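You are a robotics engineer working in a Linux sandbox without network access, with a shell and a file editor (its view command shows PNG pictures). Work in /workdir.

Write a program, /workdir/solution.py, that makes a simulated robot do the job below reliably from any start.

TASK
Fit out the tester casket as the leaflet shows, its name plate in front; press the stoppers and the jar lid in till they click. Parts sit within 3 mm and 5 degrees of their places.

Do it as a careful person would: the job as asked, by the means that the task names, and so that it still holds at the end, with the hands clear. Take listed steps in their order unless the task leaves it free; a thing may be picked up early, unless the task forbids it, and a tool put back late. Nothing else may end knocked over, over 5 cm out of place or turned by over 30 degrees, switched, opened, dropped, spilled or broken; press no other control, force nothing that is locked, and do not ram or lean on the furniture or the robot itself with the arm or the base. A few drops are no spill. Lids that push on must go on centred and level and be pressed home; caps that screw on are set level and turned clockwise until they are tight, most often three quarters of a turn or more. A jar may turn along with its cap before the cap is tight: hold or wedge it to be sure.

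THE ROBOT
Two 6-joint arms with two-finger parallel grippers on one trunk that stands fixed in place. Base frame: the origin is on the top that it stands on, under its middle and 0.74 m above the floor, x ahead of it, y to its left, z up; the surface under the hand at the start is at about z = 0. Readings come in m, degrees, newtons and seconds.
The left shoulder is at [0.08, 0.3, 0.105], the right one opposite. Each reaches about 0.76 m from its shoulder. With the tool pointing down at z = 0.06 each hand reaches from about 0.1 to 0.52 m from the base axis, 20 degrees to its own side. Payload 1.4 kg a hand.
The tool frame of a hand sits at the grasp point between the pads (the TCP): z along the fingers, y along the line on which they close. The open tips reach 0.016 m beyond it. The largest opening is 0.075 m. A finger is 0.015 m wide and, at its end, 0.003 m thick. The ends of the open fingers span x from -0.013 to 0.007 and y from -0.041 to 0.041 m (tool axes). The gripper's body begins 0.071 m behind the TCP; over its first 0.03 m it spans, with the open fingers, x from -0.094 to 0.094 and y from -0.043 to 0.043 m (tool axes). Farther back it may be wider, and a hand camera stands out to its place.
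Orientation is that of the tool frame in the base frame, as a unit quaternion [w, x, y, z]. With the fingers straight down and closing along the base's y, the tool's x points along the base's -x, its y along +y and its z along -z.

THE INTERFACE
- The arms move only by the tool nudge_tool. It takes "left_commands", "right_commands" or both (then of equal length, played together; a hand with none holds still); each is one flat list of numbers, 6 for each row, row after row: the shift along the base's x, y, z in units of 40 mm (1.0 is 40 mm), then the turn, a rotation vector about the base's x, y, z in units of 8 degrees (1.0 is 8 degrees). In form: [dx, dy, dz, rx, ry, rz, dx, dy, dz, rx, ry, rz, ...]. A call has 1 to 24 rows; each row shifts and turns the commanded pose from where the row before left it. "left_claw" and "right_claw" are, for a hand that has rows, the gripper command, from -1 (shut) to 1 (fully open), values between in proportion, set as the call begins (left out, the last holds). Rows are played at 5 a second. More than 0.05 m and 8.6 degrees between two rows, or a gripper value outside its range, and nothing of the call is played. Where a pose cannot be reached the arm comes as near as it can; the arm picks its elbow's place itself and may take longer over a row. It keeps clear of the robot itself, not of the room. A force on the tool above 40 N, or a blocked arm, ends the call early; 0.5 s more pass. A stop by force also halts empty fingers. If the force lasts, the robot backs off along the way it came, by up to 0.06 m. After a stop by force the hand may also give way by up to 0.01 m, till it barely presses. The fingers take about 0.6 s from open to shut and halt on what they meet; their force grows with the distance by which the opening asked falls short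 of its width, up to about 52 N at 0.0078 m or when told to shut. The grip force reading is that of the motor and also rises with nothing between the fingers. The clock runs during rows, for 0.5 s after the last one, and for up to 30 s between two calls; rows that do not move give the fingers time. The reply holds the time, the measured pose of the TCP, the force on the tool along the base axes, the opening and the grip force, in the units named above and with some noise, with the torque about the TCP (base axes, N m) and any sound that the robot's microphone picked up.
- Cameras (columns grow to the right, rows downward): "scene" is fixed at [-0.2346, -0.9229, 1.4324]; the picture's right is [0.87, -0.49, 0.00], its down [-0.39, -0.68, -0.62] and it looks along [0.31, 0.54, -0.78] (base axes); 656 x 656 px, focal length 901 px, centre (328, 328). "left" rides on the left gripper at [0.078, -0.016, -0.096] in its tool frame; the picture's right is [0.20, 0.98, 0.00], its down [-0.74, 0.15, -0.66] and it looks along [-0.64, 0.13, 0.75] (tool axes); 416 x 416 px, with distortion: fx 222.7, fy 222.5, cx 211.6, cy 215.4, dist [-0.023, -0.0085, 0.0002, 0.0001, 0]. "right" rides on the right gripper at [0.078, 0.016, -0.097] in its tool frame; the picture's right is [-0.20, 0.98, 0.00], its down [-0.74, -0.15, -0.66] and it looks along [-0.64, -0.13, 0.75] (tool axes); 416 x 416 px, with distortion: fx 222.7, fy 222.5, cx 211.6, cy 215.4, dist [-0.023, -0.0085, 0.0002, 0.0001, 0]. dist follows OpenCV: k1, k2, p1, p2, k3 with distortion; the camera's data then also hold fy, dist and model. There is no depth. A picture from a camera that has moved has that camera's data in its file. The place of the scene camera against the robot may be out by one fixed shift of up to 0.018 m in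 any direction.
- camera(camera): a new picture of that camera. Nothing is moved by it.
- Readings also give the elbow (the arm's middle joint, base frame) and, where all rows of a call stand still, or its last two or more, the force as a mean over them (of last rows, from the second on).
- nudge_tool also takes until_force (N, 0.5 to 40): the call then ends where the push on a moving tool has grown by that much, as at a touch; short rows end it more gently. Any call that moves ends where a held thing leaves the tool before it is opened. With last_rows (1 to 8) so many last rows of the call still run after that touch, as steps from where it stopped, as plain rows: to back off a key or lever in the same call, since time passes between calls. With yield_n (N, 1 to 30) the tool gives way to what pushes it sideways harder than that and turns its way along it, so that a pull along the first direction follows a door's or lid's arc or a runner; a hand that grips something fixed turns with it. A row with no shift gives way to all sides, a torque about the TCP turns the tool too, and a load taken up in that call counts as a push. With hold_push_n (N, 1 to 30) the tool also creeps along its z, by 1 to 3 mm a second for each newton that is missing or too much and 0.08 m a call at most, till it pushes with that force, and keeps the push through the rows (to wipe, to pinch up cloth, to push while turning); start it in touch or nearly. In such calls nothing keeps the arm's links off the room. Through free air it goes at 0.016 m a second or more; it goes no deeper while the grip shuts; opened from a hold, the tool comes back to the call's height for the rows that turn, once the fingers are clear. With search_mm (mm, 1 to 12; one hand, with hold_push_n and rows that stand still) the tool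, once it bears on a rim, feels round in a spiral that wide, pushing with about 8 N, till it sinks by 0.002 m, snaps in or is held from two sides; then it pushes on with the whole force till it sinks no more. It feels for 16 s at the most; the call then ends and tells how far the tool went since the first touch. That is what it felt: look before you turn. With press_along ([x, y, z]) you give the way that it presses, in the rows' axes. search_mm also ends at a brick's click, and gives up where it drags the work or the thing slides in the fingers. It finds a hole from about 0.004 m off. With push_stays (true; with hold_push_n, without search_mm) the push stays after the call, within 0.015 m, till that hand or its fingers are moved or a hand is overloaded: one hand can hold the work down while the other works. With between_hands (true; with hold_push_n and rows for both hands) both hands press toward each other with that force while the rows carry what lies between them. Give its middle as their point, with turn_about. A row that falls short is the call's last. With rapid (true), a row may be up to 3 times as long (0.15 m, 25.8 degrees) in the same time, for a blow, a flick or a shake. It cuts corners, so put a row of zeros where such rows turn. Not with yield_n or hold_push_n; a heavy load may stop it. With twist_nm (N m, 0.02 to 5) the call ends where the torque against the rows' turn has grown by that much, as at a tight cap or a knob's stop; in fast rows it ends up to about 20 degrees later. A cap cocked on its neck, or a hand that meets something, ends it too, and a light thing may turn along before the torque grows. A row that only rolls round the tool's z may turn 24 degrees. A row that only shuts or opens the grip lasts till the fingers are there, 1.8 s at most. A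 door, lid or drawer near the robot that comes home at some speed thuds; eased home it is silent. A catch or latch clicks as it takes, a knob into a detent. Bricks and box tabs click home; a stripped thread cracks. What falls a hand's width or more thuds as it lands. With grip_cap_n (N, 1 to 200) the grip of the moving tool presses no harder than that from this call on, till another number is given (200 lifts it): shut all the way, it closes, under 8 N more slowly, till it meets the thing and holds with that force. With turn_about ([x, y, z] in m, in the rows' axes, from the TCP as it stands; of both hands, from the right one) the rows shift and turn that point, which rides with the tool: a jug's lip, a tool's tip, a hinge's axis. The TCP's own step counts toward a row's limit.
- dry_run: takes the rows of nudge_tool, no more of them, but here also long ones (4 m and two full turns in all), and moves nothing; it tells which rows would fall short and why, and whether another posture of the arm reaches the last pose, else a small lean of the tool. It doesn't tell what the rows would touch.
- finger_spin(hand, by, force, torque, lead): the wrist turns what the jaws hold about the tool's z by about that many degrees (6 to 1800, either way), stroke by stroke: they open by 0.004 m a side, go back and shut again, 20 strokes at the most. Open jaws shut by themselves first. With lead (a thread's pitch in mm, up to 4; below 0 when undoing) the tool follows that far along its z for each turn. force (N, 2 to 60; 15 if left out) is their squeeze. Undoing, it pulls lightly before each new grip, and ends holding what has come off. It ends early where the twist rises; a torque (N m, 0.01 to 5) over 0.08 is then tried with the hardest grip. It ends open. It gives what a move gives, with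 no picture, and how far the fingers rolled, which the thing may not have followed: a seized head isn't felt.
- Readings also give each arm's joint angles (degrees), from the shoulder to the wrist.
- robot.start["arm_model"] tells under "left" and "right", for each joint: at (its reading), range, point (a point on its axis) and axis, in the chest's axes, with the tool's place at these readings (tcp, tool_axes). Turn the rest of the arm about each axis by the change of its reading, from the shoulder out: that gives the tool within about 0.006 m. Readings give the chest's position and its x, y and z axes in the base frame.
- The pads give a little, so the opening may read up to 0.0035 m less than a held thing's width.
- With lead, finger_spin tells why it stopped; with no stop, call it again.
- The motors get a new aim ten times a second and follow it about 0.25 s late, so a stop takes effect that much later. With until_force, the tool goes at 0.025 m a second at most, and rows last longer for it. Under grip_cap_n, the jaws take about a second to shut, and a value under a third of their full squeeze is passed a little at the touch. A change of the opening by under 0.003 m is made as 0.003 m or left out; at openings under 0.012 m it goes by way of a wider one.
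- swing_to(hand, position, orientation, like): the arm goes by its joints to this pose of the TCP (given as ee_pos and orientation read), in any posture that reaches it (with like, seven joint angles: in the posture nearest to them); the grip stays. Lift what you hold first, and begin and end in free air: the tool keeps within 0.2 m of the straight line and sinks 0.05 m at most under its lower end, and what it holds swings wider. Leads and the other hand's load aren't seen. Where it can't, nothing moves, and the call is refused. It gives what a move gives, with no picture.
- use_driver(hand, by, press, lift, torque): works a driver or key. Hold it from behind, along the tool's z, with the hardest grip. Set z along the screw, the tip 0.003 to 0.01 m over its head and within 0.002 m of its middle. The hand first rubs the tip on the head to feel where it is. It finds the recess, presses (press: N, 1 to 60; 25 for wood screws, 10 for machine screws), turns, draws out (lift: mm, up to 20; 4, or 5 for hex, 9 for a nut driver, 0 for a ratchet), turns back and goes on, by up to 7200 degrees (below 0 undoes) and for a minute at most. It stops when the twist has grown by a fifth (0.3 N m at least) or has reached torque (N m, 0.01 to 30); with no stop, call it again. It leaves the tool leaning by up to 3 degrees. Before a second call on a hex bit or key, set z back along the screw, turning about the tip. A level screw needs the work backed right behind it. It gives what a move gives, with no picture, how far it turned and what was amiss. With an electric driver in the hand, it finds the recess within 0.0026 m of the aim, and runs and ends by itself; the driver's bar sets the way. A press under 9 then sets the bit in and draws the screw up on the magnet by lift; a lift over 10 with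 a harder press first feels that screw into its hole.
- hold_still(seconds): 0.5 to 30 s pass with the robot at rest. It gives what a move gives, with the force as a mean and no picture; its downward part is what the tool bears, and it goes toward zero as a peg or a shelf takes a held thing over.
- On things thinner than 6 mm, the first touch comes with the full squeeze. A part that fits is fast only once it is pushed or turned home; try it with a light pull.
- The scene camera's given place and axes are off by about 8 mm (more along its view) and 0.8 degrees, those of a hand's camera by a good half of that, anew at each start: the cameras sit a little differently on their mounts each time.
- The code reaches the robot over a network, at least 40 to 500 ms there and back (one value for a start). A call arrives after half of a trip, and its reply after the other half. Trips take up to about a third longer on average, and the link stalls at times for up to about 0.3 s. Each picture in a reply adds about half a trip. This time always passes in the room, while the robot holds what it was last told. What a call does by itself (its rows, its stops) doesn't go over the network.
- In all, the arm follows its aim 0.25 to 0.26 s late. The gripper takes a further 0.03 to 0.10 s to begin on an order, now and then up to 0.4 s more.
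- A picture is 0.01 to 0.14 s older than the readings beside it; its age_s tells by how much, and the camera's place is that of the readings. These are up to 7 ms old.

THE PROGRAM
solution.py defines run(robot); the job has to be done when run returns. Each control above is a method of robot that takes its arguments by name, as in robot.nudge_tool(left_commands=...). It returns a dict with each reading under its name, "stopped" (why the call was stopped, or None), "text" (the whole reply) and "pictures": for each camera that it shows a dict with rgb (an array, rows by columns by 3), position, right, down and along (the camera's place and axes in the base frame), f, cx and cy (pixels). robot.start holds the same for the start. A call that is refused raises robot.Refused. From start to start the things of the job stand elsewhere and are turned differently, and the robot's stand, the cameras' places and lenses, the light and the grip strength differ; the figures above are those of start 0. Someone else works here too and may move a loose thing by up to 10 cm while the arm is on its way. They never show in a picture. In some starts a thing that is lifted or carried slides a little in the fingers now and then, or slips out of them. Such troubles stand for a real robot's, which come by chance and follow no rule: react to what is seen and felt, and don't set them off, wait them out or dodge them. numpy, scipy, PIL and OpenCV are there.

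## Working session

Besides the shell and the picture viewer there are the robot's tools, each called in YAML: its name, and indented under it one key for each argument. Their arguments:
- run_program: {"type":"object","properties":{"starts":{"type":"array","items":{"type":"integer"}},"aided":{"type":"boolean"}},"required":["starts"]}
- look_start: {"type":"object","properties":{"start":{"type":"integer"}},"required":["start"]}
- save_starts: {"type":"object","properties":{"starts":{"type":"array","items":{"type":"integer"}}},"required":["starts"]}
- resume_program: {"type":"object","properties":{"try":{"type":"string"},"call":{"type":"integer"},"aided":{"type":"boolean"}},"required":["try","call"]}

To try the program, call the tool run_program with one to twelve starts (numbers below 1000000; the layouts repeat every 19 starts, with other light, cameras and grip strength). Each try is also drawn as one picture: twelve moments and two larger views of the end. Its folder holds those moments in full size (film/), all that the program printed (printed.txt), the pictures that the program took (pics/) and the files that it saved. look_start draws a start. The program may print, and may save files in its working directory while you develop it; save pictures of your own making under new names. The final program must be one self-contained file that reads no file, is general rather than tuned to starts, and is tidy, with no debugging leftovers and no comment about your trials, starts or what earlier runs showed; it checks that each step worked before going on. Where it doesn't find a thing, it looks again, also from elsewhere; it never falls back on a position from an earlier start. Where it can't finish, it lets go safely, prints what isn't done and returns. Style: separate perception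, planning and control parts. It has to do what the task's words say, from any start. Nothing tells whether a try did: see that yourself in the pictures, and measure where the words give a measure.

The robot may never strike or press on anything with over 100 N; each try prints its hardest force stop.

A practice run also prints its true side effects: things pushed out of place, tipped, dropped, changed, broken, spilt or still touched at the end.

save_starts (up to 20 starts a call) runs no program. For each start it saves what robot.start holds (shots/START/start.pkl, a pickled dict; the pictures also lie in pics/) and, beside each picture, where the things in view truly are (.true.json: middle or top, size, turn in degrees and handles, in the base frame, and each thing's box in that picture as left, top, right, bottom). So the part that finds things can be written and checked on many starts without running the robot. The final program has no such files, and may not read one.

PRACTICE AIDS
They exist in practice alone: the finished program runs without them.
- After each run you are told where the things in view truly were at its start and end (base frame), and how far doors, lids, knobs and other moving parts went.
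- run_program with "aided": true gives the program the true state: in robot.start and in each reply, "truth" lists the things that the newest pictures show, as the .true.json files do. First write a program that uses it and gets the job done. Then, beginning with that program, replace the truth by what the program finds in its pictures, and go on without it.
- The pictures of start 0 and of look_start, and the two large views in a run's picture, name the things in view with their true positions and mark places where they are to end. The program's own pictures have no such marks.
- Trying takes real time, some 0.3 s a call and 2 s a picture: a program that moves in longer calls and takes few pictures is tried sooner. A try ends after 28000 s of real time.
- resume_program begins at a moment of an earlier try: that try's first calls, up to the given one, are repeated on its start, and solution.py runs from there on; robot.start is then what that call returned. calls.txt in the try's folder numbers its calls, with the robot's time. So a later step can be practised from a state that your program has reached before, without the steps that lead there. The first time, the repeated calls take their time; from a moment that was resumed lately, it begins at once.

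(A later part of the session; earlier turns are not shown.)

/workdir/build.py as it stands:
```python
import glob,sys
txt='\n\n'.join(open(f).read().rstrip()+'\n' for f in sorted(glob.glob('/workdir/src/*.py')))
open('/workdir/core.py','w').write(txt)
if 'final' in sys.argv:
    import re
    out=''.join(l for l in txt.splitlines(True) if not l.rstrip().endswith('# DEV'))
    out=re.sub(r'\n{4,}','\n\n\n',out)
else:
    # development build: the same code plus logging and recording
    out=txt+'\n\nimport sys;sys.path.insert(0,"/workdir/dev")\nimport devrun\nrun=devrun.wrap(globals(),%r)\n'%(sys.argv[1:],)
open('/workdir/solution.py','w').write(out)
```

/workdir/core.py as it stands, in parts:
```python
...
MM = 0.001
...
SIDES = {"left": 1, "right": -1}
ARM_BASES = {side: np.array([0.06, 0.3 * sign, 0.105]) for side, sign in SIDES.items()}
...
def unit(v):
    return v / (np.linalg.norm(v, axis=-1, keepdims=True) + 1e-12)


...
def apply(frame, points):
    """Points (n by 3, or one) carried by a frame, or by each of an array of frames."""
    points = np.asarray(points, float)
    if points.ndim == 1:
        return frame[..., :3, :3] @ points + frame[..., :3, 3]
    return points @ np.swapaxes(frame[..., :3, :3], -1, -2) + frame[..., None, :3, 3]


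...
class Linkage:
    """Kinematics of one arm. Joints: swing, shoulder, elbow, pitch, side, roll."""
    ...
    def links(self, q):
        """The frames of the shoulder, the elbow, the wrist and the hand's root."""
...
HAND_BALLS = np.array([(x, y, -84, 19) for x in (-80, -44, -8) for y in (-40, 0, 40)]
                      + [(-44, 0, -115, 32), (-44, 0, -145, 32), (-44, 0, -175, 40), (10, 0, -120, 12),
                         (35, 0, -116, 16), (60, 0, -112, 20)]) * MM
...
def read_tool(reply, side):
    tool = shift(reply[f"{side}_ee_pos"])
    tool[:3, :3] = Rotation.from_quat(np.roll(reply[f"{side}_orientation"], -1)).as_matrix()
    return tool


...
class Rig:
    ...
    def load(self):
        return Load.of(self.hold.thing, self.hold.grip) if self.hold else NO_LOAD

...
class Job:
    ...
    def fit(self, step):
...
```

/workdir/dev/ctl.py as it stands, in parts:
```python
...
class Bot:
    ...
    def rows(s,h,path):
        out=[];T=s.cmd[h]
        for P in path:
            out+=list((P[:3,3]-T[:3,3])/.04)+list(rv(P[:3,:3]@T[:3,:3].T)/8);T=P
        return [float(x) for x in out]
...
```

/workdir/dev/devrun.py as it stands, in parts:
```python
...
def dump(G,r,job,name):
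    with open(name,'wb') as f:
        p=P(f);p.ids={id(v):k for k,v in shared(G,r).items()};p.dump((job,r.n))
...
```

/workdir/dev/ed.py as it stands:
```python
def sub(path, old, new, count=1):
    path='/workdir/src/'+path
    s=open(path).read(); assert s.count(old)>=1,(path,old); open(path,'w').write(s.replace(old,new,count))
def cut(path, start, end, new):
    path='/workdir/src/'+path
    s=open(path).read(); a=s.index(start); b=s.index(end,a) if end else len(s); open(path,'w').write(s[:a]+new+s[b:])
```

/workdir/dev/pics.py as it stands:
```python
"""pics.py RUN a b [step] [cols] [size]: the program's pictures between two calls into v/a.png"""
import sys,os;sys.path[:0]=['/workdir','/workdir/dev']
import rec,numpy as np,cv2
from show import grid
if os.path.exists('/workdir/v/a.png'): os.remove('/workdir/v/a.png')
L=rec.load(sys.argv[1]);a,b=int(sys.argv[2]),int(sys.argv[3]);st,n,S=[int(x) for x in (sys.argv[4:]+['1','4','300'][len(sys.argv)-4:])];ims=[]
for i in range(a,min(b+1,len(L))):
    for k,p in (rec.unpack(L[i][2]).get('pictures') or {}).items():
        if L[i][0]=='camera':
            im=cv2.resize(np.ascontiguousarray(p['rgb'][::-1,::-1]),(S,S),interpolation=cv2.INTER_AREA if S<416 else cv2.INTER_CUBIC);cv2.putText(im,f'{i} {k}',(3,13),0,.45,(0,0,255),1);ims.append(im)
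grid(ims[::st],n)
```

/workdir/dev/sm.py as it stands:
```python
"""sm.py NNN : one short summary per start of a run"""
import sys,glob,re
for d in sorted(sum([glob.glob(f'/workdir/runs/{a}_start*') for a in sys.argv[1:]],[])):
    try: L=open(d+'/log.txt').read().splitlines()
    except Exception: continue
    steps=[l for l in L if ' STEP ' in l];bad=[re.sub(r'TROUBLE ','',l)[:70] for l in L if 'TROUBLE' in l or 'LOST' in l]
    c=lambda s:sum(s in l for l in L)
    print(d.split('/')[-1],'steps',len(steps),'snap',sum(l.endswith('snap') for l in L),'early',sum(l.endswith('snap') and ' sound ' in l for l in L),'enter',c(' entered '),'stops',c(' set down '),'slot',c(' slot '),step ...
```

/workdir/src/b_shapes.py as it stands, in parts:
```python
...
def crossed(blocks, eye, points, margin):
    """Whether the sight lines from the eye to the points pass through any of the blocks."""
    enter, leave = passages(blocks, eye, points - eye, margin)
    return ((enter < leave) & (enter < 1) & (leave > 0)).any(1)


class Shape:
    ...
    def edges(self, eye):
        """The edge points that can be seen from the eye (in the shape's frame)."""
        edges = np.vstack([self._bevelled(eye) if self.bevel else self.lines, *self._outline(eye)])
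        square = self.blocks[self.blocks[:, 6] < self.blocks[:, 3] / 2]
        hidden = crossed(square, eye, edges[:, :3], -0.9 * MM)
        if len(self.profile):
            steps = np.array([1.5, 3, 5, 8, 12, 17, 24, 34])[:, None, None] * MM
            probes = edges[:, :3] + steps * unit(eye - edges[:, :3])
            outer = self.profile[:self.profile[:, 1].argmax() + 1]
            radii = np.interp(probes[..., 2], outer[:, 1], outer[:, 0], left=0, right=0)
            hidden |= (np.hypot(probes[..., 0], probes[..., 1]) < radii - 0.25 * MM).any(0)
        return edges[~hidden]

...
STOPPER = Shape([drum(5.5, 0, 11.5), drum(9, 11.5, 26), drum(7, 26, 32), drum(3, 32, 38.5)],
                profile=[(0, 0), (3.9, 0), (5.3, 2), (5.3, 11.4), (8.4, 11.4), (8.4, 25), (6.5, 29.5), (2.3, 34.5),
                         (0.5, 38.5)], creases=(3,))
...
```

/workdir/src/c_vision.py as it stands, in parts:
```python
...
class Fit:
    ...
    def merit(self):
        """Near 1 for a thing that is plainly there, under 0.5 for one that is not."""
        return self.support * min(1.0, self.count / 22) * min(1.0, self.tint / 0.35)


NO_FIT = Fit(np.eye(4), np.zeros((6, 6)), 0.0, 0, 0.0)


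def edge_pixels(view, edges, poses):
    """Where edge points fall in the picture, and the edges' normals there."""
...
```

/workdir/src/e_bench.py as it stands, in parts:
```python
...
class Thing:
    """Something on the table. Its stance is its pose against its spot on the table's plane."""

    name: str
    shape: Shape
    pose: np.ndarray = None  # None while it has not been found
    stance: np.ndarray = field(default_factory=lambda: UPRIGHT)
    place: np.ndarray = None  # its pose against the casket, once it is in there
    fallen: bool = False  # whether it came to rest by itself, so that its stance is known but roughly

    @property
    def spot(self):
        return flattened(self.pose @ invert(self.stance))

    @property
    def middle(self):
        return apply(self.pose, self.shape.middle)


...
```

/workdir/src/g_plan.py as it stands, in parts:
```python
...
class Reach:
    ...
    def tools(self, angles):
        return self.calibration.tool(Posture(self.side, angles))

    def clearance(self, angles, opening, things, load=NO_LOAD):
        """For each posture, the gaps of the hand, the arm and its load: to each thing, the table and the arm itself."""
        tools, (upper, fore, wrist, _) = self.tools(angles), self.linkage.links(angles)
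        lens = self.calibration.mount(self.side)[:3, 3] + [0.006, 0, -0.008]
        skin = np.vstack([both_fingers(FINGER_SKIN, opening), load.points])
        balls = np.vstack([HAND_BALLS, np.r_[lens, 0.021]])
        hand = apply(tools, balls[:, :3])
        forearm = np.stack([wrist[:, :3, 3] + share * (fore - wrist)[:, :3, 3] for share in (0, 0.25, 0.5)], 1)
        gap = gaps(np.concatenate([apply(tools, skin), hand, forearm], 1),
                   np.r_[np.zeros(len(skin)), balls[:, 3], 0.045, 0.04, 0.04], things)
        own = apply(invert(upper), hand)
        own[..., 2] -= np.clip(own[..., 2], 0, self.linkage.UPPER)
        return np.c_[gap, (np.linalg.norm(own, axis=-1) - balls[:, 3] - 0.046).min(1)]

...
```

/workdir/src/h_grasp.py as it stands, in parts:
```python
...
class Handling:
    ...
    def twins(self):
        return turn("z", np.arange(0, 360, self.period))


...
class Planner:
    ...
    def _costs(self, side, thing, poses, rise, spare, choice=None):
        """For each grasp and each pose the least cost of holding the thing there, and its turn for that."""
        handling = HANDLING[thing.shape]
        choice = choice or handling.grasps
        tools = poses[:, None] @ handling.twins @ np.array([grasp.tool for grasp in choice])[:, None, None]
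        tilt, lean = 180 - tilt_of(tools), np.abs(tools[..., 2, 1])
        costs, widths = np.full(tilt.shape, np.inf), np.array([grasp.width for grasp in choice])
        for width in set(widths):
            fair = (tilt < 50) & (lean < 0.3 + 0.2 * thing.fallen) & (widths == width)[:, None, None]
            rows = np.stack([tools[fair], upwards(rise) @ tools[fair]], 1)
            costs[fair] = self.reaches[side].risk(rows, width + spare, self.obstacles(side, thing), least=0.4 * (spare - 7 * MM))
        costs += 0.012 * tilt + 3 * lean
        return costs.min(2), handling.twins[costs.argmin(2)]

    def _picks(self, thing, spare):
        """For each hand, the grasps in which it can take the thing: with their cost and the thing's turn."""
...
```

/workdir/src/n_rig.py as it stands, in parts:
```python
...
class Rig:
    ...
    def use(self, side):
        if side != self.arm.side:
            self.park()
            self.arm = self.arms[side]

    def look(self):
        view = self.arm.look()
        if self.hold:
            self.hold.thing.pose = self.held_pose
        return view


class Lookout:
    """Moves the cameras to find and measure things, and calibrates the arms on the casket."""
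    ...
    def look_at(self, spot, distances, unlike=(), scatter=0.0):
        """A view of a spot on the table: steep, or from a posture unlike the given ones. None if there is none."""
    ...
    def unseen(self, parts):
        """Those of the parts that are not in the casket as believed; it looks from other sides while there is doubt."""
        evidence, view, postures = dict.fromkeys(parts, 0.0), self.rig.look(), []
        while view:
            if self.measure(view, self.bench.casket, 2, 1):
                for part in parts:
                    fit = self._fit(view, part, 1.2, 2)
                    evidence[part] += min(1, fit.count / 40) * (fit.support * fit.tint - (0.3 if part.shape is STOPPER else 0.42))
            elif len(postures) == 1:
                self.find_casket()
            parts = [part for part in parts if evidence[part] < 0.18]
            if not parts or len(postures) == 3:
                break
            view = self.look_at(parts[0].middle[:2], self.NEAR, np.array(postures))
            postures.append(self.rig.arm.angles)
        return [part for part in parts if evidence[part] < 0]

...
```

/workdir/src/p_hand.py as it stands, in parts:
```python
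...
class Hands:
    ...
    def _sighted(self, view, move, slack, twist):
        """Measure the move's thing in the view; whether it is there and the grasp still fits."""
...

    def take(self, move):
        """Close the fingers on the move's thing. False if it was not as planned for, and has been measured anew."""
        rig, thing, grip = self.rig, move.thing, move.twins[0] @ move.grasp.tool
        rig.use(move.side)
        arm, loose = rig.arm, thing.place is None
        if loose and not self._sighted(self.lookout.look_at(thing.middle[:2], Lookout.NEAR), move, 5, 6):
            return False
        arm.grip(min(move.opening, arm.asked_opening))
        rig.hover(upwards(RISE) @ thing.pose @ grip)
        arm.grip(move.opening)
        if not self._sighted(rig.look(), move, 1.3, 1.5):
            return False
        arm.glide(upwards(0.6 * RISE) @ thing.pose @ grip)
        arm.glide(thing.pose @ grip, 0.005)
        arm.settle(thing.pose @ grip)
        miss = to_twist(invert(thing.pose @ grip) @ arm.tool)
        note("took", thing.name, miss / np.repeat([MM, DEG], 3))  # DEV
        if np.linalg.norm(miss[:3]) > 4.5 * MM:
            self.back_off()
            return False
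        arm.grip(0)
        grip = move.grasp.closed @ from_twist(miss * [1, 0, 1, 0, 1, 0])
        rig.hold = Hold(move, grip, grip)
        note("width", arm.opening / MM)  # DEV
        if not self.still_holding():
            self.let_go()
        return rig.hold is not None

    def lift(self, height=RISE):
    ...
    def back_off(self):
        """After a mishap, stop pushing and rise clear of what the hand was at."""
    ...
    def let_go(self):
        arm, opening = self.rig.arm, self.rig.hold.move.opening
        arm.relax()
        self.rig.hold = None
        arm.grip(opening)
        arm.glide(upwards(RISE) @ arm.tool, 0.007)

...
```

View /workdir/v/a.png

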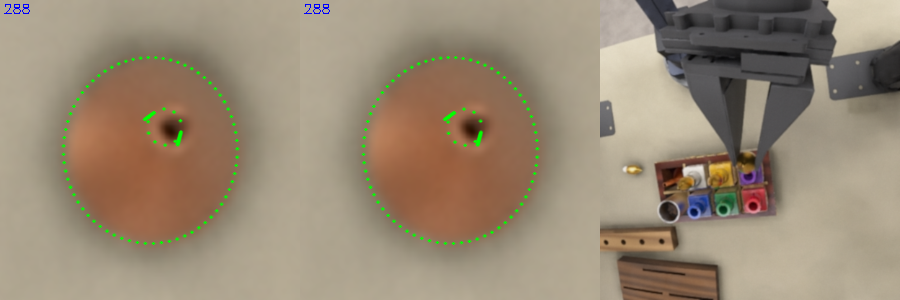

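```bash
cd /workdir; cat > /tmp/pole.py <<'E'
import sys,glob;sys.path[:0]=['/workdir','/workdir/dev']
import numpy as np,rec,core as C,pickle
np.set_printoptions(precision=2,suppress=True,linewidth=200)
L={s:C.Linkage(b) for s,b in C.ARM_BASES.items()};rows=[]
for d in sorted(glob.glob('/workdir/runs/02[12356]_start*')):
    run=d.split('/')[-1]
    if run=='026_start119': continue
    log=rec.load(run)
    for i,(n,kw,rep) in enumerate(log):
        if n!='nudge_tool': continue
        s='left' if 'left_commands' in kw else 'right';T=C.read_tool(rep,s);balls=np.vstack([C.HAND_BALLS,[.084,-.016*C.SIDES[s],-.104,.021]]);P=C.apply(T,balls[:,:3]);g=np.hypot(P[:,0],P[:,1])-balls[:,3]
        rows.append((run,i,s,g.min(),g.argmin(),P[g.argmin()],any('robot' in str(rep[k]) for k in rep if 'reach' in k)))
pickle.dump(rows,open('/tmp/pole.pkl','wb'))
seen=set()
for r in sorted(rows,key=lambda r:r[3])[:400]:
    k=(r[0],r[1]//40,r[6])
    if k not in seen: seen.add(k);print(r[0],r[1],r[2],'%.0f'%(r[3]*1000),r[4],(r[5]*1000).round(),r[6])
print([ (r[0],r[1],round(r[3]*1000),r[4],(r[5]*1000).round()) for r in rows if r[6]])
E
python3 /tmp/pole.py | sed 's/np.int64//g; s/array//g' | tail -32
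```

```text
026_start116 270 right 53 15 [ 63.  40. 134.] False
023_start14 1331 left 53 6 [ 56.  46. 109.] False
022_start12 305 right 54 15 [ 68. -30. 140.] False
026_start115 340 right 54 15 [ 62.  42. 144.] False
023_start17 130 left 55 6 [ 71.  18. 111.] False
026_start115 845 left 55 2 [ 71.  19. 212.] False
021_start7 738 right 55 8 [ 62. -41. 109.] False
022_start9 317 right 55 15 [ 76.  -5. 177.] False
021_start7 278 right 55 15 [ 75. -14. 177.] False
025_start107 318 right 55 15 [ 69. -33. 143.] False
026_start115 805 left 55 2 [ 71.  21. 206.] False
026_start112 260 right 56 15 [ 72.  28. 170.] False
021_start7 109 right 56 8 [ 73. -17. 113.] False
026_start116 300 right 56 15 [ 63. -45. 134.] False
026_start128 985 left 57 3 [ 38.  66. 118.] False
025_start110 280 right 58 15 [ 75. -24. 137.] False
023_start14 1269 left 58 11 [ 50.  84. 234.] False
025_start101 925 left 58 6 [ 72.  27. 106.] False
026_start116 322 right 58 15 [ 64. -46. 135.] False
026_start117 240 right 58 15 [ 69.  39. 132.] False
026_start118 797 right 58 15 [ 78. -15. 162.] False
025_start101 919 left 58 6 [ 72.  29. 133.] False
026_start128 872 left 58 11 [ 52.  84. 235.] False
025_start104 319 right 59 15 [ 80.  -3. 166.] False
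025_start102 286 right 59 15 [ 78. -16. 167.] False
022_start10 247 right 59 15 [ 70. -41. 134.] False
022_start11 171 right 60 15 [ 81.   4. 168.] False
026_start118 1040 right 60 8 [ 78. -14. 157.] False
026_start113 234 right 60 15 [ 57.  58. 141.] False
025_start105 207 right 60 15 [ 70.  40. 136.] False
026_start117 235 right 60 15 [ 71.  40. 142.] False
[('021_start6', 1247, 78, (11), ([-42., 110., 348.])), ('026_start113', 867, 49, (2), ([ 46.,  51., 111.])), ('026_start113', 871, 47, (2), ([ 42.,  50., 134.])), ('026_start113', 875, 43, (2), ([ 38.,  50., 151.])), ('026_start113', 879, 40, (2), ([ 35.,  47., 163.]))]
```

```bash
cd /workdir; python3 - <<'E'
import sys;sys.path.insert(0,'/workdir/dev')
from ed import sub,cut
sub('g_plan.py','''        """For each posture, the gaps of the hand, the arm and its load: to each thing, the table and the arm itself."""
        tools, (upper, fore, wrist, _) = self.tools(angles), self.linkage.links(angles)''','''        """For each posture, the gaps of the hand, the arm and its load: to each thing, the table and the robot itself.

        The robot refuses a pose that meets its pole by the readings, whatever the true gap is.
        """
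        tools, (upper, fore, wrist, root) = self.tools(angles), self.linkage.links(angles)''')
sub('g_plan.py','''        return np.c_[gap, (np.linalg.norm(own, axis=-1) - balls[:, 3] - 0.046).min(1)]''','''        as_read = apply(root, balls[:, :3] + self.linkage.HAND)
        return np.c_[gap, (np.linalg.norm(own, axis=-1) - balls[:, 3] - 0.046).min(1),
                     (np.linalg.norm(as_read[..., :2], axis=-1) - balls[:, 3] - 0.052).min(1)]''')
sub('b_shapes.py','''        hidden = crossed(square, eye, edges[:, :3], -0.9 * MM)
''','''        end_on = np.abs((edges[:, 3:] * unit(edges[:, :3] - eye)).sum(1)) > 0.97
        hidden = end_on | crossed(square, eye, edges[:, :3], -0.9 * MM)
''')
sub('n_rig.py','''                    evidence[part] += min(1, fit.count / 40) * (fit.support * fit.tint - (0.3 if part.shape is STOPPER else 0.42))
''','''                    gain = min(1, fit.count / 40) * (fit.support * fit.tint - (0.3 if part.shape is STOPPER else 0.42))
                    evidence[part] = gain if gain > 0.18 else evidence[part] + gain
''')
sub('c_vision.py','''        """Near 1 for a thing that is plainly there, under 0.5 for one that is not."""
        return self.support * min(1.0, self.count / 22) * min(1.0, self.tint / 0.35)
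''','''        """Near 1 for a thing that is plainly there, under 0.5 for one that is not."""
        return self.support * min(1.0, self.count / 22) * min(1.0, self.tint / 0.35)

    @property
    def holds(self):
        """Whether a thing that was expected is there; many edges outweigh a colour that gloss or shade has changed."""
        return self.merit > 0.5 or (self.support > 0.72 and self.count > 100)
''')
E
grep -n "merit > 0.5" src/*.py; sed -n 1,40p dev/fb.py
```

```text
src/c_vision.py:111:        return self.merit > 0.5 or (self.support > 0.72 and self.count > 100)
src/n_rig.py:261:        if fit.merit > 0.5 and thing is self.bench.casket:
src/n_rig.py:263:        elif fit.merit > 0.5:
src/n_rig.py:269:        return self._fit(view, thing, slack, twist).merit > 0.5
"""fb.py RUNS... : first-survey finding, against the truth"""
import sys,os,glob,time,pickle;sys.path[:0]=['/workdir','/workdir/dev']
import numpy as np,rec,devrun,core as C,multiprocessing as mp
def one(run):
    t0=time.time();L=open(f'/workdir/runs/{run}/log.txt').read().splitlines()
    n=int(next(l for l in L if ' find ' in l).split()[0])
    r=rec.Replay(run);st=sorted(p for p in glob.glob(f'/workdir/runs/{run}/state*.pkl') if int(p[-8:-4])>=n)[0]
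    job,_=devrun.restore(vars(C),r,st.split('/runs/')[1]);views=[];truth={}
    sights={int(l.split()[0]) for l in L if ' sight ' in l or ' spot ' in l}
    for i in range(1,n+1):
        k,kw,rep=r.log[i]
        if k=='camera' and i>3:
            r.n=i-1;arm=job.rig.arms[kw['camera']];arm.force=0;v=arm.look();v.n=i
            if i not in sights: views.append(v)
            for t in rep.get('truth') or []: truth[(t['name'],tuple(np.round(t['centre'],2)))]=t
        elif k!='camera':
            for arm in job.rig.arms.values(): arm._take(rep)
    job.lookout.refresh(views);old=job.bench;b=C.Bench();b.casket.pose=old.casket.pose;b.find(views);out=[];errs=[]
    for t in b.things[1:]:
        if t.pose is None: out.append('no '+t.name);continue
        T=[np.array(x['centre']) for x in truth.values() if t.name in x['name'] and 'rack' not in x['name']] or [o.middle for o in old.known if o.name==t.name]
        e=min([np.linalg.norm((x-t.middle)[:2]) for x in T] or [0])
        if t.name=='stopper' and e>.02: e=min(np.linalg.norm((o.middle-t.middle)[:2]) for o in old.known if o.name==t.name)
        errs.append(e)
        if e>.006 or (t.shape is C.DECANTER and t.stance is not C.UPRIGHT): out.append('%s off %.0f%s'%(t.name,e*1000,' lying'*(t.shape is C.DECANTER and t.stance is not C.UPRIGHT)))
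    return '%s %.1f %.0fs %s'%(run,1000*np.mean(errs),time.time()-t0,'; '.join(out))
if __name__=='__main__':
    runs=[d.split('/')[-1] for a in sys.argv[1:] for d in sorted(glob.glob(f'/workdir/runs/{a}*'))]
    with mp.Pool(2) as p:
        for s in p.imap(one,runs): print(s,flush=True)
```

```bash
cd /workdir; python3 - <<'E'
import sys;sys.path.insert(0,'/workdir/dev')
from ed import sub,cut
sub('n_rig.py','if fit.merit > 0.5 and thing is self.bench.casket','if fit.holds and thing is self.bench.casket')
sub('n_rig.py','elif fit.merit > 0.5:','elif fit.holds:')
sub('n_rig.py','twist).merit > 0.5','twist).holds')
sub('e_bench.py','''    fallen: bool = False  # whether it came to rest by itself, so that its stance is known but roughly
''','''    fallen: bool = False  # whether it came to rest by itself, so that its stance is known but roughly
    misses: tuple = ()  # the poses of the tool in which taking it came to nothing
''')
sub('h_grasp.py','''        costs += 0.012 * tilt + 3 * lean
''','''        costs += 0.012 * tilt + 3 * lean
        for miss in thing.misses:
            costs += 1.5 * np.exp(-(np.linalg.norm(apply(tools - miss, HAND_BALLS[-1, :3]), axis=-1) / 0.05) ** 2)
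''')
cut('p_hand.py','    def take(self, move):','        arm.grip(min(move.opening','''    def take(self, move):
        """Close the fingers on the move's thing. False if it was not as planned for, and has been measured anew."""
        thing, tool = move.thing, move.thing.pose @ move.twins[0] @ move.grasp.tool
        self._reach_for(move)
        thing.misses = () if self.rig.hold else (*thing.misses, tool)
        return self.rig.hold is not None

    def _reach_for(self, move):
        rig, thing, grip = self.rig, move.thing, move.twins[0] @ move.grasp.tool
        rig.use(move.side)
        arm, scatter = rig.arm, 12 * bool(thing.misses)
        if thing.place is None and not self._sighted(self.lookout.look_at(thing.middle[:2], Lookout.NEAR, scatter=scatter), move, 5, 6):
            return
''')
sub('p_hand.py','''        if not self._sighted(rig.look(), move, 1.3, 1.5):
            return False''','''        if not self._sighted(rig.look(), move, 1.3, 1.5):
            return''')
sub('p_hand.py','''            self.back_off()
            return False
        arm.grip(0)''','''            return self.back_off()
        arm.grip(0)''')
sub('p_hand.py','''            self.let_go()
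        return rig.hold is not None
''','''            self.let_go()
''')
E
python3 build.py; export OMP_NUM_THREADS=1 OPENBLAS_NUM_THREADS=1; grep -h -A6 "left the tool\|slipped" runs/02[012356]*/log.txt | grep LOST | awk '{print $3,$4}' | sort | uniq -c; python3 dev/fb.py 026_start11[1234678] 025_start10[2-9] 026_start128
```

```text
      2 blue decanter
      2 green decanter
      1 purple decanter
      1 red decanter
      1 white decanter
      1 yellow decanter
026_start111 2.3 29s 
026_start112 1.4 29s 
026_start113 1.9 38s green decanter off 8
026_start114 1.7 30s no red decanter
026_start116 1.6 35s 
026_start117 1.4 31s 
026_start118 1.4 36s 
025_start102 2.5 34s stopper off 7
025_start103 1.6 27s 
025_start104 1.4 33s no jar
025_start105 2.1 27s stopper off 8
025_start106 1.1 27s 
025_start107 1.3 29s 
025_start108 1.8 31s short divider off 8
025_start109 1.9 28s divider rack off 15
026_start128 1.5 28s 
```

```bash
cd /workdir; grep " find " runs/026_start114/log.txt | grep " red" | head -5; grep " find jar" runs/025_start104/log.txt | head -4; grep " find green" runs/026_start113/log.txt | head -3;  grep " find short" runs/025_start108/log.txt | head -3; sed -i 's/sum(1)) > 0.97/sum(1)) > 1.97/' core.py; export OMP_NUM_THREADS=1 OPENBLAS_NUM_THREADS=1;python3 dev/fb.py 026_start11[34] 025_start10[2458]; python3 build.py
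```

```text
74 find red decanter [0.258 0.264] -8.64 0.41 0.58
109 find red decanter [0.261 0.264] -6.84 0.62 0.84
72 find jar [0.314 0.246] -0.00 0.84 0.53
103 find jar [0.315 0.249] 0.00 0.79 0.70
73 find green decanter [0.438 0.172] 18.51 0.78 0.72
76 find short divider [0.385 -0.302] -91.60 1.00 0.87
76 find short divider [0.382 -0.407] -92.18 1.00 0.73
76 find short divider [0.335 -0.352] -91.72 1.00 0.98
026_start113 1.9 31s green decanter off 8
026_start114 1.7 25s no red decanter
025_start102 2.2 30s 
025_start104 1.4 29s no jar
025_start105 2.0 25s stopper off 8
025_start108 1.5 31s 
```

```bash
cd /workdir; python3 build.py
```

```text
(no output)
```

run_program:
  starts: [115,119,129,130,131,132,133,134,135,136,137,138]
  aided: true

```text
start 115: the simulator could not run this start; take another

start 119: the simulator could not run this start; take another

start 129: the program ran to its end; ended at 2060 s after 1075 calls; force stops 0; side effects: none; picture: runs/027_start129/film.png
truly, at the start (base frame, m): tester casket middle [0.322, -0.029, 0.021], turned 178.0 degrees; long divider middle [0.426, -0.223, 0.022], turned -95.0 degrees; short divider middle [0.383, -0.167, 0.022], turned -95.0 degrees; short divider middle [0.374, -0.271, 0.022], turned -95.0 degrees; short divider middle [0.331, -0.215, 0.022], turned -95.0 degrees; red decanter middle [0.236, 0.395, 0.032], turned 99.0 degrees; green decanter middle [0.423, 0.28, 0.032], turned -54.0 degrees; blue decanter middle [0.343, 0.287, 0.032], turned 16.0 degrees; purple decanter middle [0.078, 0.05, 0.032], turned 49.0 degrees; yellow decanter middle [0.325, 0.145, 0.032], turned -136.0 degrees; white decanter middle [0.433, 0.172, 0.032], turned -156.0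 degrees; oudh jar middle [0.442, 0.086, 0.028], turned -171.0 degrees; copper funnel middle [0.48, 0.389, 0.028], turned 105.0 degrees; decanter stopper middle [0.159, 0.05, 0.009], turned -29.0 degrees; decanter stopper middle [0.285, -0.449, 0.009], turned 73.0 degrees; decanter stopper middle [0.154, -0.131, 0.009], turned 1.0 degrees
truly, at the end (base frame, m): tester casket middle [0.211, 0.003, 0.021], turned -90.0 degrees; long divider middle [0.211, 0.003, 0.025], turned -90.0 degrees; short divider middle [0.211, 0.002, 0.025], turned -180.0 degrees; short divider middle [0.211, 0.045, 0.025], turned -180.0 degrees; short divider middle [0.211, -0.039, 0.025], turned -180.0 degrees; red decanter middle [0.232, 0.067, 0.042], turned 0.0 degrees; green decanter middle [0.233, 0.022, 0.042], turned 179.0 degrees; blue decanter middle [0.23, -0.019, 0.042], turned -90.0 degrees; purple decanter middle [0.19, 0.066, 0.042], turned 90.0 degrees; yellow decanter middle [0.19, 0.024, 0.042], turned 180.0 degrees; white decanter middle [0.189, -0.018, 0.042], turned -180.0 degrees; oudh jar middle [0.23, -0.059, 0.038], turned 142.0 degrees; copper funnel middle [0.189, -0.058, 0.038], turned -15.0 degrees; decanter stopper middle [0.233, 0.022, 0.079], turned -76.0 degrees; decanter stopper middle [0.231, 0.067, 0.079], turned 46.0 degrees; decanter stopper middle [0.189, -0.018, 0.079], turned -16.0 degrees
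432 LOST white decanter [0.434 0.173 0.000]
442 FOUND white decanter [0.423 0.107 0.032] [0.0 0.0 1.0] False |T [0.421 0.107 0.032] -155 0
calls 1075 t 2060 cpu 141

start 130: the program ran to its end; ended at 2207 s after 1124 calls; force stops 0; side effects: none; picture: runs/027_start130/film.png
truly, at the start (base frame, m): tester casket middle [0.359, -0.093, 0.021], turned -172.0 degrees; long divider middle [0.414, -0.386, 0.022], turned -86.0 degrees; short divider middle [0.362, -0.338, 0.022], turned -86.0 degrees; short divider middle [0.369, -0.441, 0.022], turned -86.0 degrees; short divider middle [0.318, -0.393, 0.022], turned -86.0 degrees; red decanter middle [0.125, 0.168, 0.032], turned 173.0 degrees; green decanter middle [0.17, -0.082, 0.032], turned -42.0 degrees; blue decanter middle [0.443, 0.195, 0.032], turned 9.0 degrees; purple decanter middle [0.274, 0.235, 0.032], turned 131.0 degrees; yellow decanter middle [0.423, -0.194, 0.032], turned 0.0 degrees; white decanter middle [0.255, 0.102, 0.032], turned -47.0 degrees; oudh jar middle [0.383, 0.094, 0.028], turned -174.0 degrees; copper funnel middle [0.433, 0.298, 0.028], turned 19.0 degrees; decanter stopper middle [0.201, -0.014, 0.009], turned -122.0 degrees; decanter stopper middle [0.202, -0.172, 0.009], turned -31.0 degrees; decanter stopper middle [0.464, -0.377, 0.009], turned 115.0 degrees
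truly, at the end (base frame, m): tester casket middle [0.213, 0.005, 0.021], turned -90.0 degrees; long divider middle [0.213, 0.005, 0.025], turned 90.0 degrees; short divider middle [0.213, -0.037, 0.025], turned 0.0 degrees; short divider middle [0.213, 0.005, 0.025], turned -1.0 degrees; short divider middle [0.213, 0.048, 0.025], turned 0.0 degrees; red decanter middle [0.233, 0.069, 0.042], turned 90.0 degrees; green decanter middle [0.233, 0.026, 0.042], turned 0.0 degrees; blue decanter middle [0.233, -0.017, 0.042], turned -91.0 degrees; purple decanter middle [0.191, 0.069, 0.042], turned 180.0 degrees; yellow decanter middle [0.193, 0.028, 0.042], turned -89.0 degrees; white decanter middle [0.191, -0.014, 0.042], turned 89.0 degrees; oudh jar middle [0.232, -0.056, 0.038], turned 7.0 degrees; copper funnel middle [0.19, -0.057, 0.038], turned -71.0 degrees; decanter stopper middle [0.191, -0.014, 0.079], turned -17.0 degrees; decanter stopper middle [0.191, 0.069, 0.08], turned 13.0 degrees; decanter stopper middle [0.193, 0.028, 0.079], turned 47.0 degrees
calls 1124 t 2207 cpu 166

start 131: the program ran to its end; ended at 3058 s after 1348 calls; force stops 0; side effects: none; picture: runs/027_start131/film.png
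truly, at the start (base frame, m): tester casket middle [0.35, 0.05, 0.021], turned -90.0 degrees; long divider middle [0.504, -0.231, 0.022], turned -96.0 degrees; short divider middle [0.461, -0.174, 0.022], turned -96.0 degrees; short divider middle [0.451, -0.278, 0.022], turned -96.0 degrees; short divider middle [0.408, -0.221, 0.022], turned -96.0 degrees; red decanter middle [0.229, 0.329, 0.032], turned -76.0 degrees; green decanter middle [0.541, 0.322, 0.032], turned 23.0 degrees; blue decanter middle [0.384, 0.209, 0.032], turned -159.0 degrees; purple decanter middle [0.308, 0.207, 0.032], turned -15.0 degrees; yellow decanter middle [0.245, 0.172, 0.032], turned 21.0 degrees; white decanter middle [0.363, 0.294, 0.032], turned 164.0 degrees; oudh jar middle [0.483, 0.194, 0.028], turned -143.0 degrees; copper funnel middle [0.475, 0.038, 0.028], turned 157.0 degrees; decanter stopper middle [0.268, -0.03, 0.009], turned 103.0 degrees; decanter stopper middle [0.234, -0.042, 0.009], turned 1.0 degrees; decanter stopper middle [0.187, 0.036, 0.009], turned -149.0 degrees
truly, at the end (base frame, m): tester casket middle [0.207, 0.008, 0.021], turned -90.0 degrees; long divider middle [0.207, 0.008, 0.025], turned 90.0 degrees; short divider middle [0.207, 0.05, 0.025], turned 179.0 degrees; short divider middle [0.206, -0.034, 0.025], turned 0.0 degrees; short divider middle [0.207, 0.008, 0.025], turned 180.0 degrees; red decanter middle [0.227, 0.069, 0.042], turned -91.0 degrees; green decanter middle [0.229, 0.027, 0.042], turned -90.0 degrees; blue decanter middle [0.227, -0.013, 0.042], turned 88.0 degrees; purple decanter middle [0.186, 0.072, 0.042], turned 90.0 degrees; yellow decanter middle [0.186, 0.03, 0.042], turned -90.0 degrees; white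 decanter middle [0.186, -0.015, 0.042], turned 90.0 degrees; oudh jar middle [0.227, -0.055, 0.038], turned 24.0 degrees; copper funnel middle [0.186, -0.054, 0.038], turned 64.0 degrees; decanter stopper middle [0.227, -0.013, 0.079], turned -17.0 degrees; decanter stopper middle [0.229, 0.027, 0.079], turned 15.0 degrees; decanter stopper middle [0.186, 0.03, 0.08], turned 88.0 degrees
495 TROUBLE the left arm was stopped (stopped in row 5 (left hand): the held thing left the tool; the commande
498 LOST white decanter [0.366 0.294 0.024]
510 FOUND white decanter [0.360 0.294 0.032] [0.0 0.0 1.0] False |T [0.359 0.294 0.032] 164 0
calls 1348 t 3057 cpu 213

start 132: the simulator could not run this start; take another

start 133: the simulator could not run this start; take another

start 134: the simulator could not run this start; take another

start 135: the program ran to its end; ended at 4584 s after 2154 calls; force stops 0; side effects: none; picture: runs/027_start135/film.png
truly, at the start (base frame, m): tester casket middle [0.3, -0.229, 0.021], turned 2.0 degrees; long divider middle [0.477, -0.408, 0.022], turned -90.0 degrees; short divider middle [0.429, -0.356, 0.022], turned -90.0 degrees; short divider middle [0.43, -0.46, 0.022], turned -90.0 degrees; short divider middle [0.381, -0.409, 0.022], turned -90.0 degrees; red decanter middle [0.503, 0.226, 0.032], turned 59.0 degrees; green decanter middle [0.355, 0.252, 0.032], turned 107.0 degrees; blue decanter middle [0.161, 0.11, 0.032], turned -57.0 degrees; purple decanter middle [0.281, 0.084, 0.032], turned 170.0 degrees; yellow decanter middle [0.141, -0.11, 0.032], turned -26.0 degrees; white decanter middle [0.371, 0.036, 0.032], turned -66.0 degrees; oudh jar middle [0.295, 0.162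, 0.028], turned 109.0 degrees; copper funnel middle [0.357, -0.066, 0.028], turned -66.0 degrees; decanter stopper middle [0.227, -0.498, 0.009], turned 70.0 degrees; decanter stopper middle [0.45, -0.208, 0.009], turned -119.0 degrees; decanter stopper middle [0.319, -0.452, 0.009], turned -124.0 degrees
truly, at the end (base frame, m): tester casket middle [0.21, 0.012, 0.021], turned -90.0 degrees; long divider middle [0.21, 0.011, 0.025], turned -90.0 degrees; short divider middle [0.21, 0.011, 0.025], turned 0.0 degrees; red decanter middle [0.23, 0.076, 0.042], turned 0.0 degrees; green decanter middle [0.23, 0.034, 0.042], turned 0.0 degrees; blue decanter middle [0.23, -0.008, 0.042], turned -90.0 degrees; purple decanter middle [0.188, 0.075, 0.042], turned -90.0 degrees; yellow decanter middle [0.19, 0.031, 0.042], turned 89.0 degrees; white decanter middle [0.189, -0.009, 0.042], turned -90.0 degrees; oudh jar middle [0.23, -0.05, 0.038], turned 122.0 degrees; copper funnel middle [0.188, -0.052, 0.038], turned -5.0 degrees; decanter stopper middle [0.19, 0.031, 0.079], turned 75.0 degrees; decanter stopper middle [0.189, -0.009, 0.079], turned -17.0 degrees; decanter stopper middle [0.314, -0.447, 0.009], turned 159.0 degrees; decanter stopper middle [0.514, -0.194, 0.009], turned -68.0 degrees; decanter stopper middle [0.188, 0.075, 0.079], turned 74.0 degrees
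Stopped: a part was not found. Not done: jar, red decanter, stopper of the green decanter, stopper of the red decanter, lid of the jar.
130 LOST casket [0.300 -0.229 0.000]
449 TROUBLE the left arm was stopped (stopped in row 5 (left hand): the held thing left the tool; the commande
452 LOST red decanter [0.502 0.226 0.026]
calls 2154 t 4584 cpu 676

start 136: the program ran to its end; ended at 1141 s after 527 calls; force stops 0; side effects: none; picture: runs/027_start136/film.png
truly, at the start (base frame, m): tester casket middle [0.382, -0.054, 0.021], turned -35.0 degrees; long divider middle [0.481, -0.316, 0.022], turned -92.0 degrees; short divider middle [0.434, -0.262, 0.022], turned -92.0 degrees; short divider middle [0.431, -0.366, 0.022], turned -92.0 degrees; short divider middle [0.385, -0.313, 0.022], turned -92.0 degrees; red decanter middle [0.546, 0.355, 0.032], turned 32.0 degrees; green decanter middle [0.243, -0.19, 0.032], turned 82.0 degrees; blue decanter middle [0.201, -0.014, 0.032], turned -136.0 degrees; purple decanter middle [0.288, 0.202, 0.032], turned -165.0 degrees; yellow decanter middle [0.323, 0.118, 0.032], turned 103.0 degrees; white decanter middle [0.143, 0.11, 0.032], turned -49.0 degrees; oudh jar middle [0.442, 0.227, 0.028], turned -165.0 degrees; copper funnel middle [0.226, 0.179, 0.028], turned -137.0 degrees; decanter stopper middle [0.545, -0.292, 0.009], turned 104.0 degrees; decanter stopper middle [0.218, -0.306, 0.009], turned -102.0 degrees; decanter stopper middle [0.298, -0.515, 0.009], turned 64.0 degrees
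truly, at the end (base frame, m): tester casket middle [0.207, -0.022, 0.021], turned -90.0 degrees; long divider middle [0.207, -0.023, 0.025], turned -90.0 degrees; short divider middle [0.207, -0.064, 0.025], turned 180.0 degrees; short divider middle [0.206, 0.02, 0.025], turned 0.0 degrees; short divider middle [0.206, -0.022, 0.025], turned 180.0 degrees; red decanter middle [0.546, 0.355, 0.032], turned 32.0 degrees; green decanter middle [0.243, -0.19, 0.032], turned 82.0 degrees; blue decanter middle [0.076, -0.018, 0.018], turned 120.0 degrees; purple decanter middle [0.288, 0.202, 0.032], turned -165.0 degrees; yellow decanter middle [0.323, 0.118, 0.032], turned 103.0 degrees; white decanter middle [0.143, 0.11, 0.032], turned -49.0 degrees; oudh jar middle [0.227, -0.084, 0.038], turned -79.0 degrees; copper funnel middle [0.185, -0.085, 0.038], turned 104.0 degrees; decanter stopper middle [0.545, -0.292, 0.009], turned 104.0 degrees; decanter stopper middle [0.218, -0.306, 0.009], turned -102.0 degrees; decanter stopper middle [0.298, -0.515, 0.009], turned 64.0 degrees
Stopped: no way to carry the blue decanter. Not done: blue decanter, green decanter, red decanter, white decanter, yellow decanter, purple decanter, stopper of the white decanter, stopper of the yellow decanter, stopper of the purple decanter, stopper of the blue decanter, stopper of the green decanter, stopper of the red decanter, lid of the jar.
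89 TROUBLE the right arm was stopped (stopped in row 23 (right hand): the held thing left the tool; the comman
92 LOST blue decanter [0.102 -0.063 0.026]
101 FOUND blue decanter [0.075 -0.019 0.018] [-0.5 0.9 0.0] False |T [0.076 -0.018 0.018] 120 90
calls 527 t 1141 cpu 201

start 137: the simulator could not run this start; take another

start 138: the simulator could not run this start; take another
```

```bash
cd /workdir; ls -d runs/027*; for d in runs/027*; do echo $d $(ls $d | head -30 | tr '\n' ' ' | cut -c1-150); done; python3 dev/sm.py 027; free -m; df -h /workdir /tmp | tail -2
```

```text
runs/027_start115
runs/027_start119
runs/027_start129
runs/027_start130
runs/027_start131
runs/027_start132
runs/027_start133
runs/027_start134
runs/027_start135
runs/027_start136
runs/027_start137
runs/027_start138
runs/027_start115 log.txt pics printed.txt rec.pkl solution.py
runs/027_start119 log.txt pics printed.txt rec.pkl solution.py
runs/027_start129 calls.txt film film.png log.txt pics printed.txt rec.pkl solution.py state0073.pkl state0145.pkl state0176.pkl state0210.pkl state0245.pkl state0279.p
runs/027_start130 calls.txt film film.png log.txt pics printed.txt rec.pkl solution.py state0075.pkl state0193.pkl state0229.pkl state0265.pkl state0299.pkl state0332.p
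runs/027_start131 calls.txt film film.png log.txt pics printed.txt rec.pkl solution.py state0074.pkl state0193.pkl state0228.pkl state0263.pkl state0304.pkl state0339.p
runs/027_start132 log.txt pics printed.txt rec.pkl solution.py
runs/027_start133 log.txt pics printed.txt rec.pkl solution.py
runs/027_start134 log.txt pics printed.txt rec.pkl solution.py
runs/027_start135 calls.txt film film.png log.txt pics printed.txt rec.pkl solution.py state0077.pkl state0182.pkl state0222.pkl state0258.pkl state0292.pkl state0324.p
runs/027_start136 calls.txt film film.png log.txt pics printed.txt rec.pkl solution.py state0073.pkl state0101.pkl state0149.pkl state0182.pkl state0216.pkl state0247.p
runs/027_start137 log.txt pics printed.txt rec.pkl solution.py
runs/027_start138 log.txt pics printed.txt rec.pkl solution.py
               total        used        free      shared  buff/cache   available
Mem:            3984         317        3734          13         114        3667
Swap:              0           0           0
/dev/vda        252G  8.4G   73G  11% /
/dev/vda        252G  8.4G   73G  11% /Traceback (most recent call last):
  File "/workdir/dev/sm.py", line 8, in <module>
    print(d.split('/')[-1],'steps',len(steps),'snap',sum(l.endswith('snap') for l in L),'early',sum(l.endswith('snap') and ' sound ' in l for l in L),'enter',c(' entered '),'stops',c(' set down '),'slot',c(' slot '),steps[-1].split('(')[-1],'|','; '.join(bad)[:600])
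                                                                                                                                                                                                                        ~~~~~^^^^
IndexError: list index out of range
```

```bash
cd /workdir; for s in 115 119 132 133 134 137 138; do d=runs/027_start$s; echo "== $s: log $(wc -l < $d/log.txt) lines, pics $(ls $d/pics | wc -l), rec $(stat -c %s $d/rec.pkl), $(stat -c %y $d/solution.py | cut -c12-19) -> $(stat -c %y $d/rec.pkl | cut -c12-19)"; tail -n 3 $d/printed.txt | cut -c1-200; tail -n 4 $d/log.txt | cut -c1-160; done; for s in 129 130 131 135 136; do d=runs/027_start$s; echo "$s $(stat -c %y $d/solution.py | cut -c12-19) -> $(stat -c %y $d/rec.pkl | cut -c12-19)"; done
```

```text
== 115: log 77 lines, pics 78, rec 9954732, 18:29:21 -> 18:32:16
77 find red decanter [0.375 0.002] 29.26 0.69 0.92
77 find green decanter [0.031 0.095] -14.72 0.78 0.86
77 find blue decanter [0.158 0.273] -23.57 0.71 0.85
77 find purple decanter [0.339 0.074] 32.42 0.86 0.90
== 119: log 71 lines, pics 70, rec 9407776, 18:29:21 -> 18:32:26
72 find stopper [0.378 -0.270] -106.70 0.43 0.67
72 find stopper [0.194 -0.030] -45.00 0.43 0.00
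72 find stopper [0.189 0.079] -132.29 0.41 0.52
72 find stopper [0.280 -0.286] 137.61 0.41 0.52
== 132: log 38 lines, pics 70, rec 8685379, 18:29:41 -> 18:32:31
70 find divider rack [0.418 -0.140] 84.12 0.88 0.82
70 find divider rack [0.381 -0.180] 174.39 0.52 0.44
70 find divider rack [0.381 -0.091] -5.94 0.45 0.44
70 find divider rack [0.467 -0.097] 174.19 0.42 0.70
== 133: log 56 lines, pics 70, rec 10009334, 18:29:40 -> 18:32:25
72 find jar [0.335 -0.246] 0.00 0.31 0.00
72 find jar [0.336 -0.176] -0.00 0.30 0.46
72 find funnel [0.392 0.393] 0.00 0.80 0.94
72 find lid [0.324 0.365] 0.00 0.97 0.91
== 134: log 57 lines, pics 72, rec 9114176, 18:30:08 -> 18:32:46
73 find leaflet [0.503 -0.083] 0.07 0.40 0.96
73 find leaflet [0.503 -0.015] 0.05 0.33 0.95
73 find divider rack [0.379 -0.301] 89.65 0.87 0.80
73 find divider rack [0.338 -0.352] -0.18 0.41 0.44
== 137: log 64 lines, pics 70, rec 9867066, 18:29:49 -> 18:32:43
72 find stopper [0.275 -0.154] 64.43 0.67 0.81
72 find stopper [0.394 -0.179] -13.11 0.62 0.83
72 find stopper [0.528 -0.346] -15.44 0.56 0.80
72 find stopper [0.341 -0.314] 62.32 0.49 0.60
== 138: log 82 lines, pics 70, rec 9048955, 18:29:21 -> 18:32:11
71 find stopper [0.377 -0.243] -75.00 0.34 0.00
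71 find stopper [0.299 -0.235] 90.85 0.30 0.00
71 find stopper [0.298 -0.193] 90.85 0.30 0.00
71 find stopper [0.298 -0.151] 90.85 0.30 0.00
129 18:29:49 -> 19:16:13
130 18:29:21 -> 19:18:17
131 18:30:20 -> 19:29:47
135 18:30:08 -> 19:48:32
136 18:30:17 -> 19:00:33
```

```bash
cd /workdir; grep -vE " (find|fallen) " runs/027_start136/log.txt | sed -n '/^73 STEP/,/^102 /p' | cut -c1-170 | head -14; python3 dev/pics.py 027_start136 90 101 1 4 300
```

```text
73 STEP casket (t 166 cpu 83)
73 plan blue decanter right 1.77 False tilt 0.00 0.00 [0.202 -0.013] [0.100 -0.060]
75 measure blue decanter 0.93 0.96 125 [0.229 0.400 -0.471] [-0.0 0.1 -0.9] |T [0.201 -0.014 0.032] -136 0
79 measure blue decanter 0.83 0.87 183 [-0.8 -0.4 0.5] [-0.044 -0.113 0.600] |T [0.201 -0.014 0.032] -136 0
85 took blue decanter [0.2 -0.1 -0.3 -0.0 0.0 -0.1]
86 width 17.70
89 TROUBLE the right arm was stopped (stopped in row 23 (right hand): the held thing left the tool; the commanded pose is now the measured one)
92 LOST blue decanter [0.102 -0.063 0.026]
101 FOUND blue decanter [0.075 -0.019 0.018] [-0.5 0.9 0.0] False |T [0.076 -0.018 0.018] 120 90
101 STEP casket (t 244 cpu 88)
101 plan casket right 0.09 True tilt 0.00 0 [0.382 -0.054] [0.210 -0.020]
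103 measure casket 0.89 0.50 273 [0.398 -0.105 0.561] [0.082 0.105 -0.079] |T [0.382 -0.054 0.021] -35 0
108 measure casket 0.87 0.50 252 [-0.136 0.284 -0.178] [-0.041 -0.121 0.136] |T [0.382 -0.054 0.021] -35 0
114 took casket [0.7 -1.9 -2.6 0.3 0.1 0.3]
```

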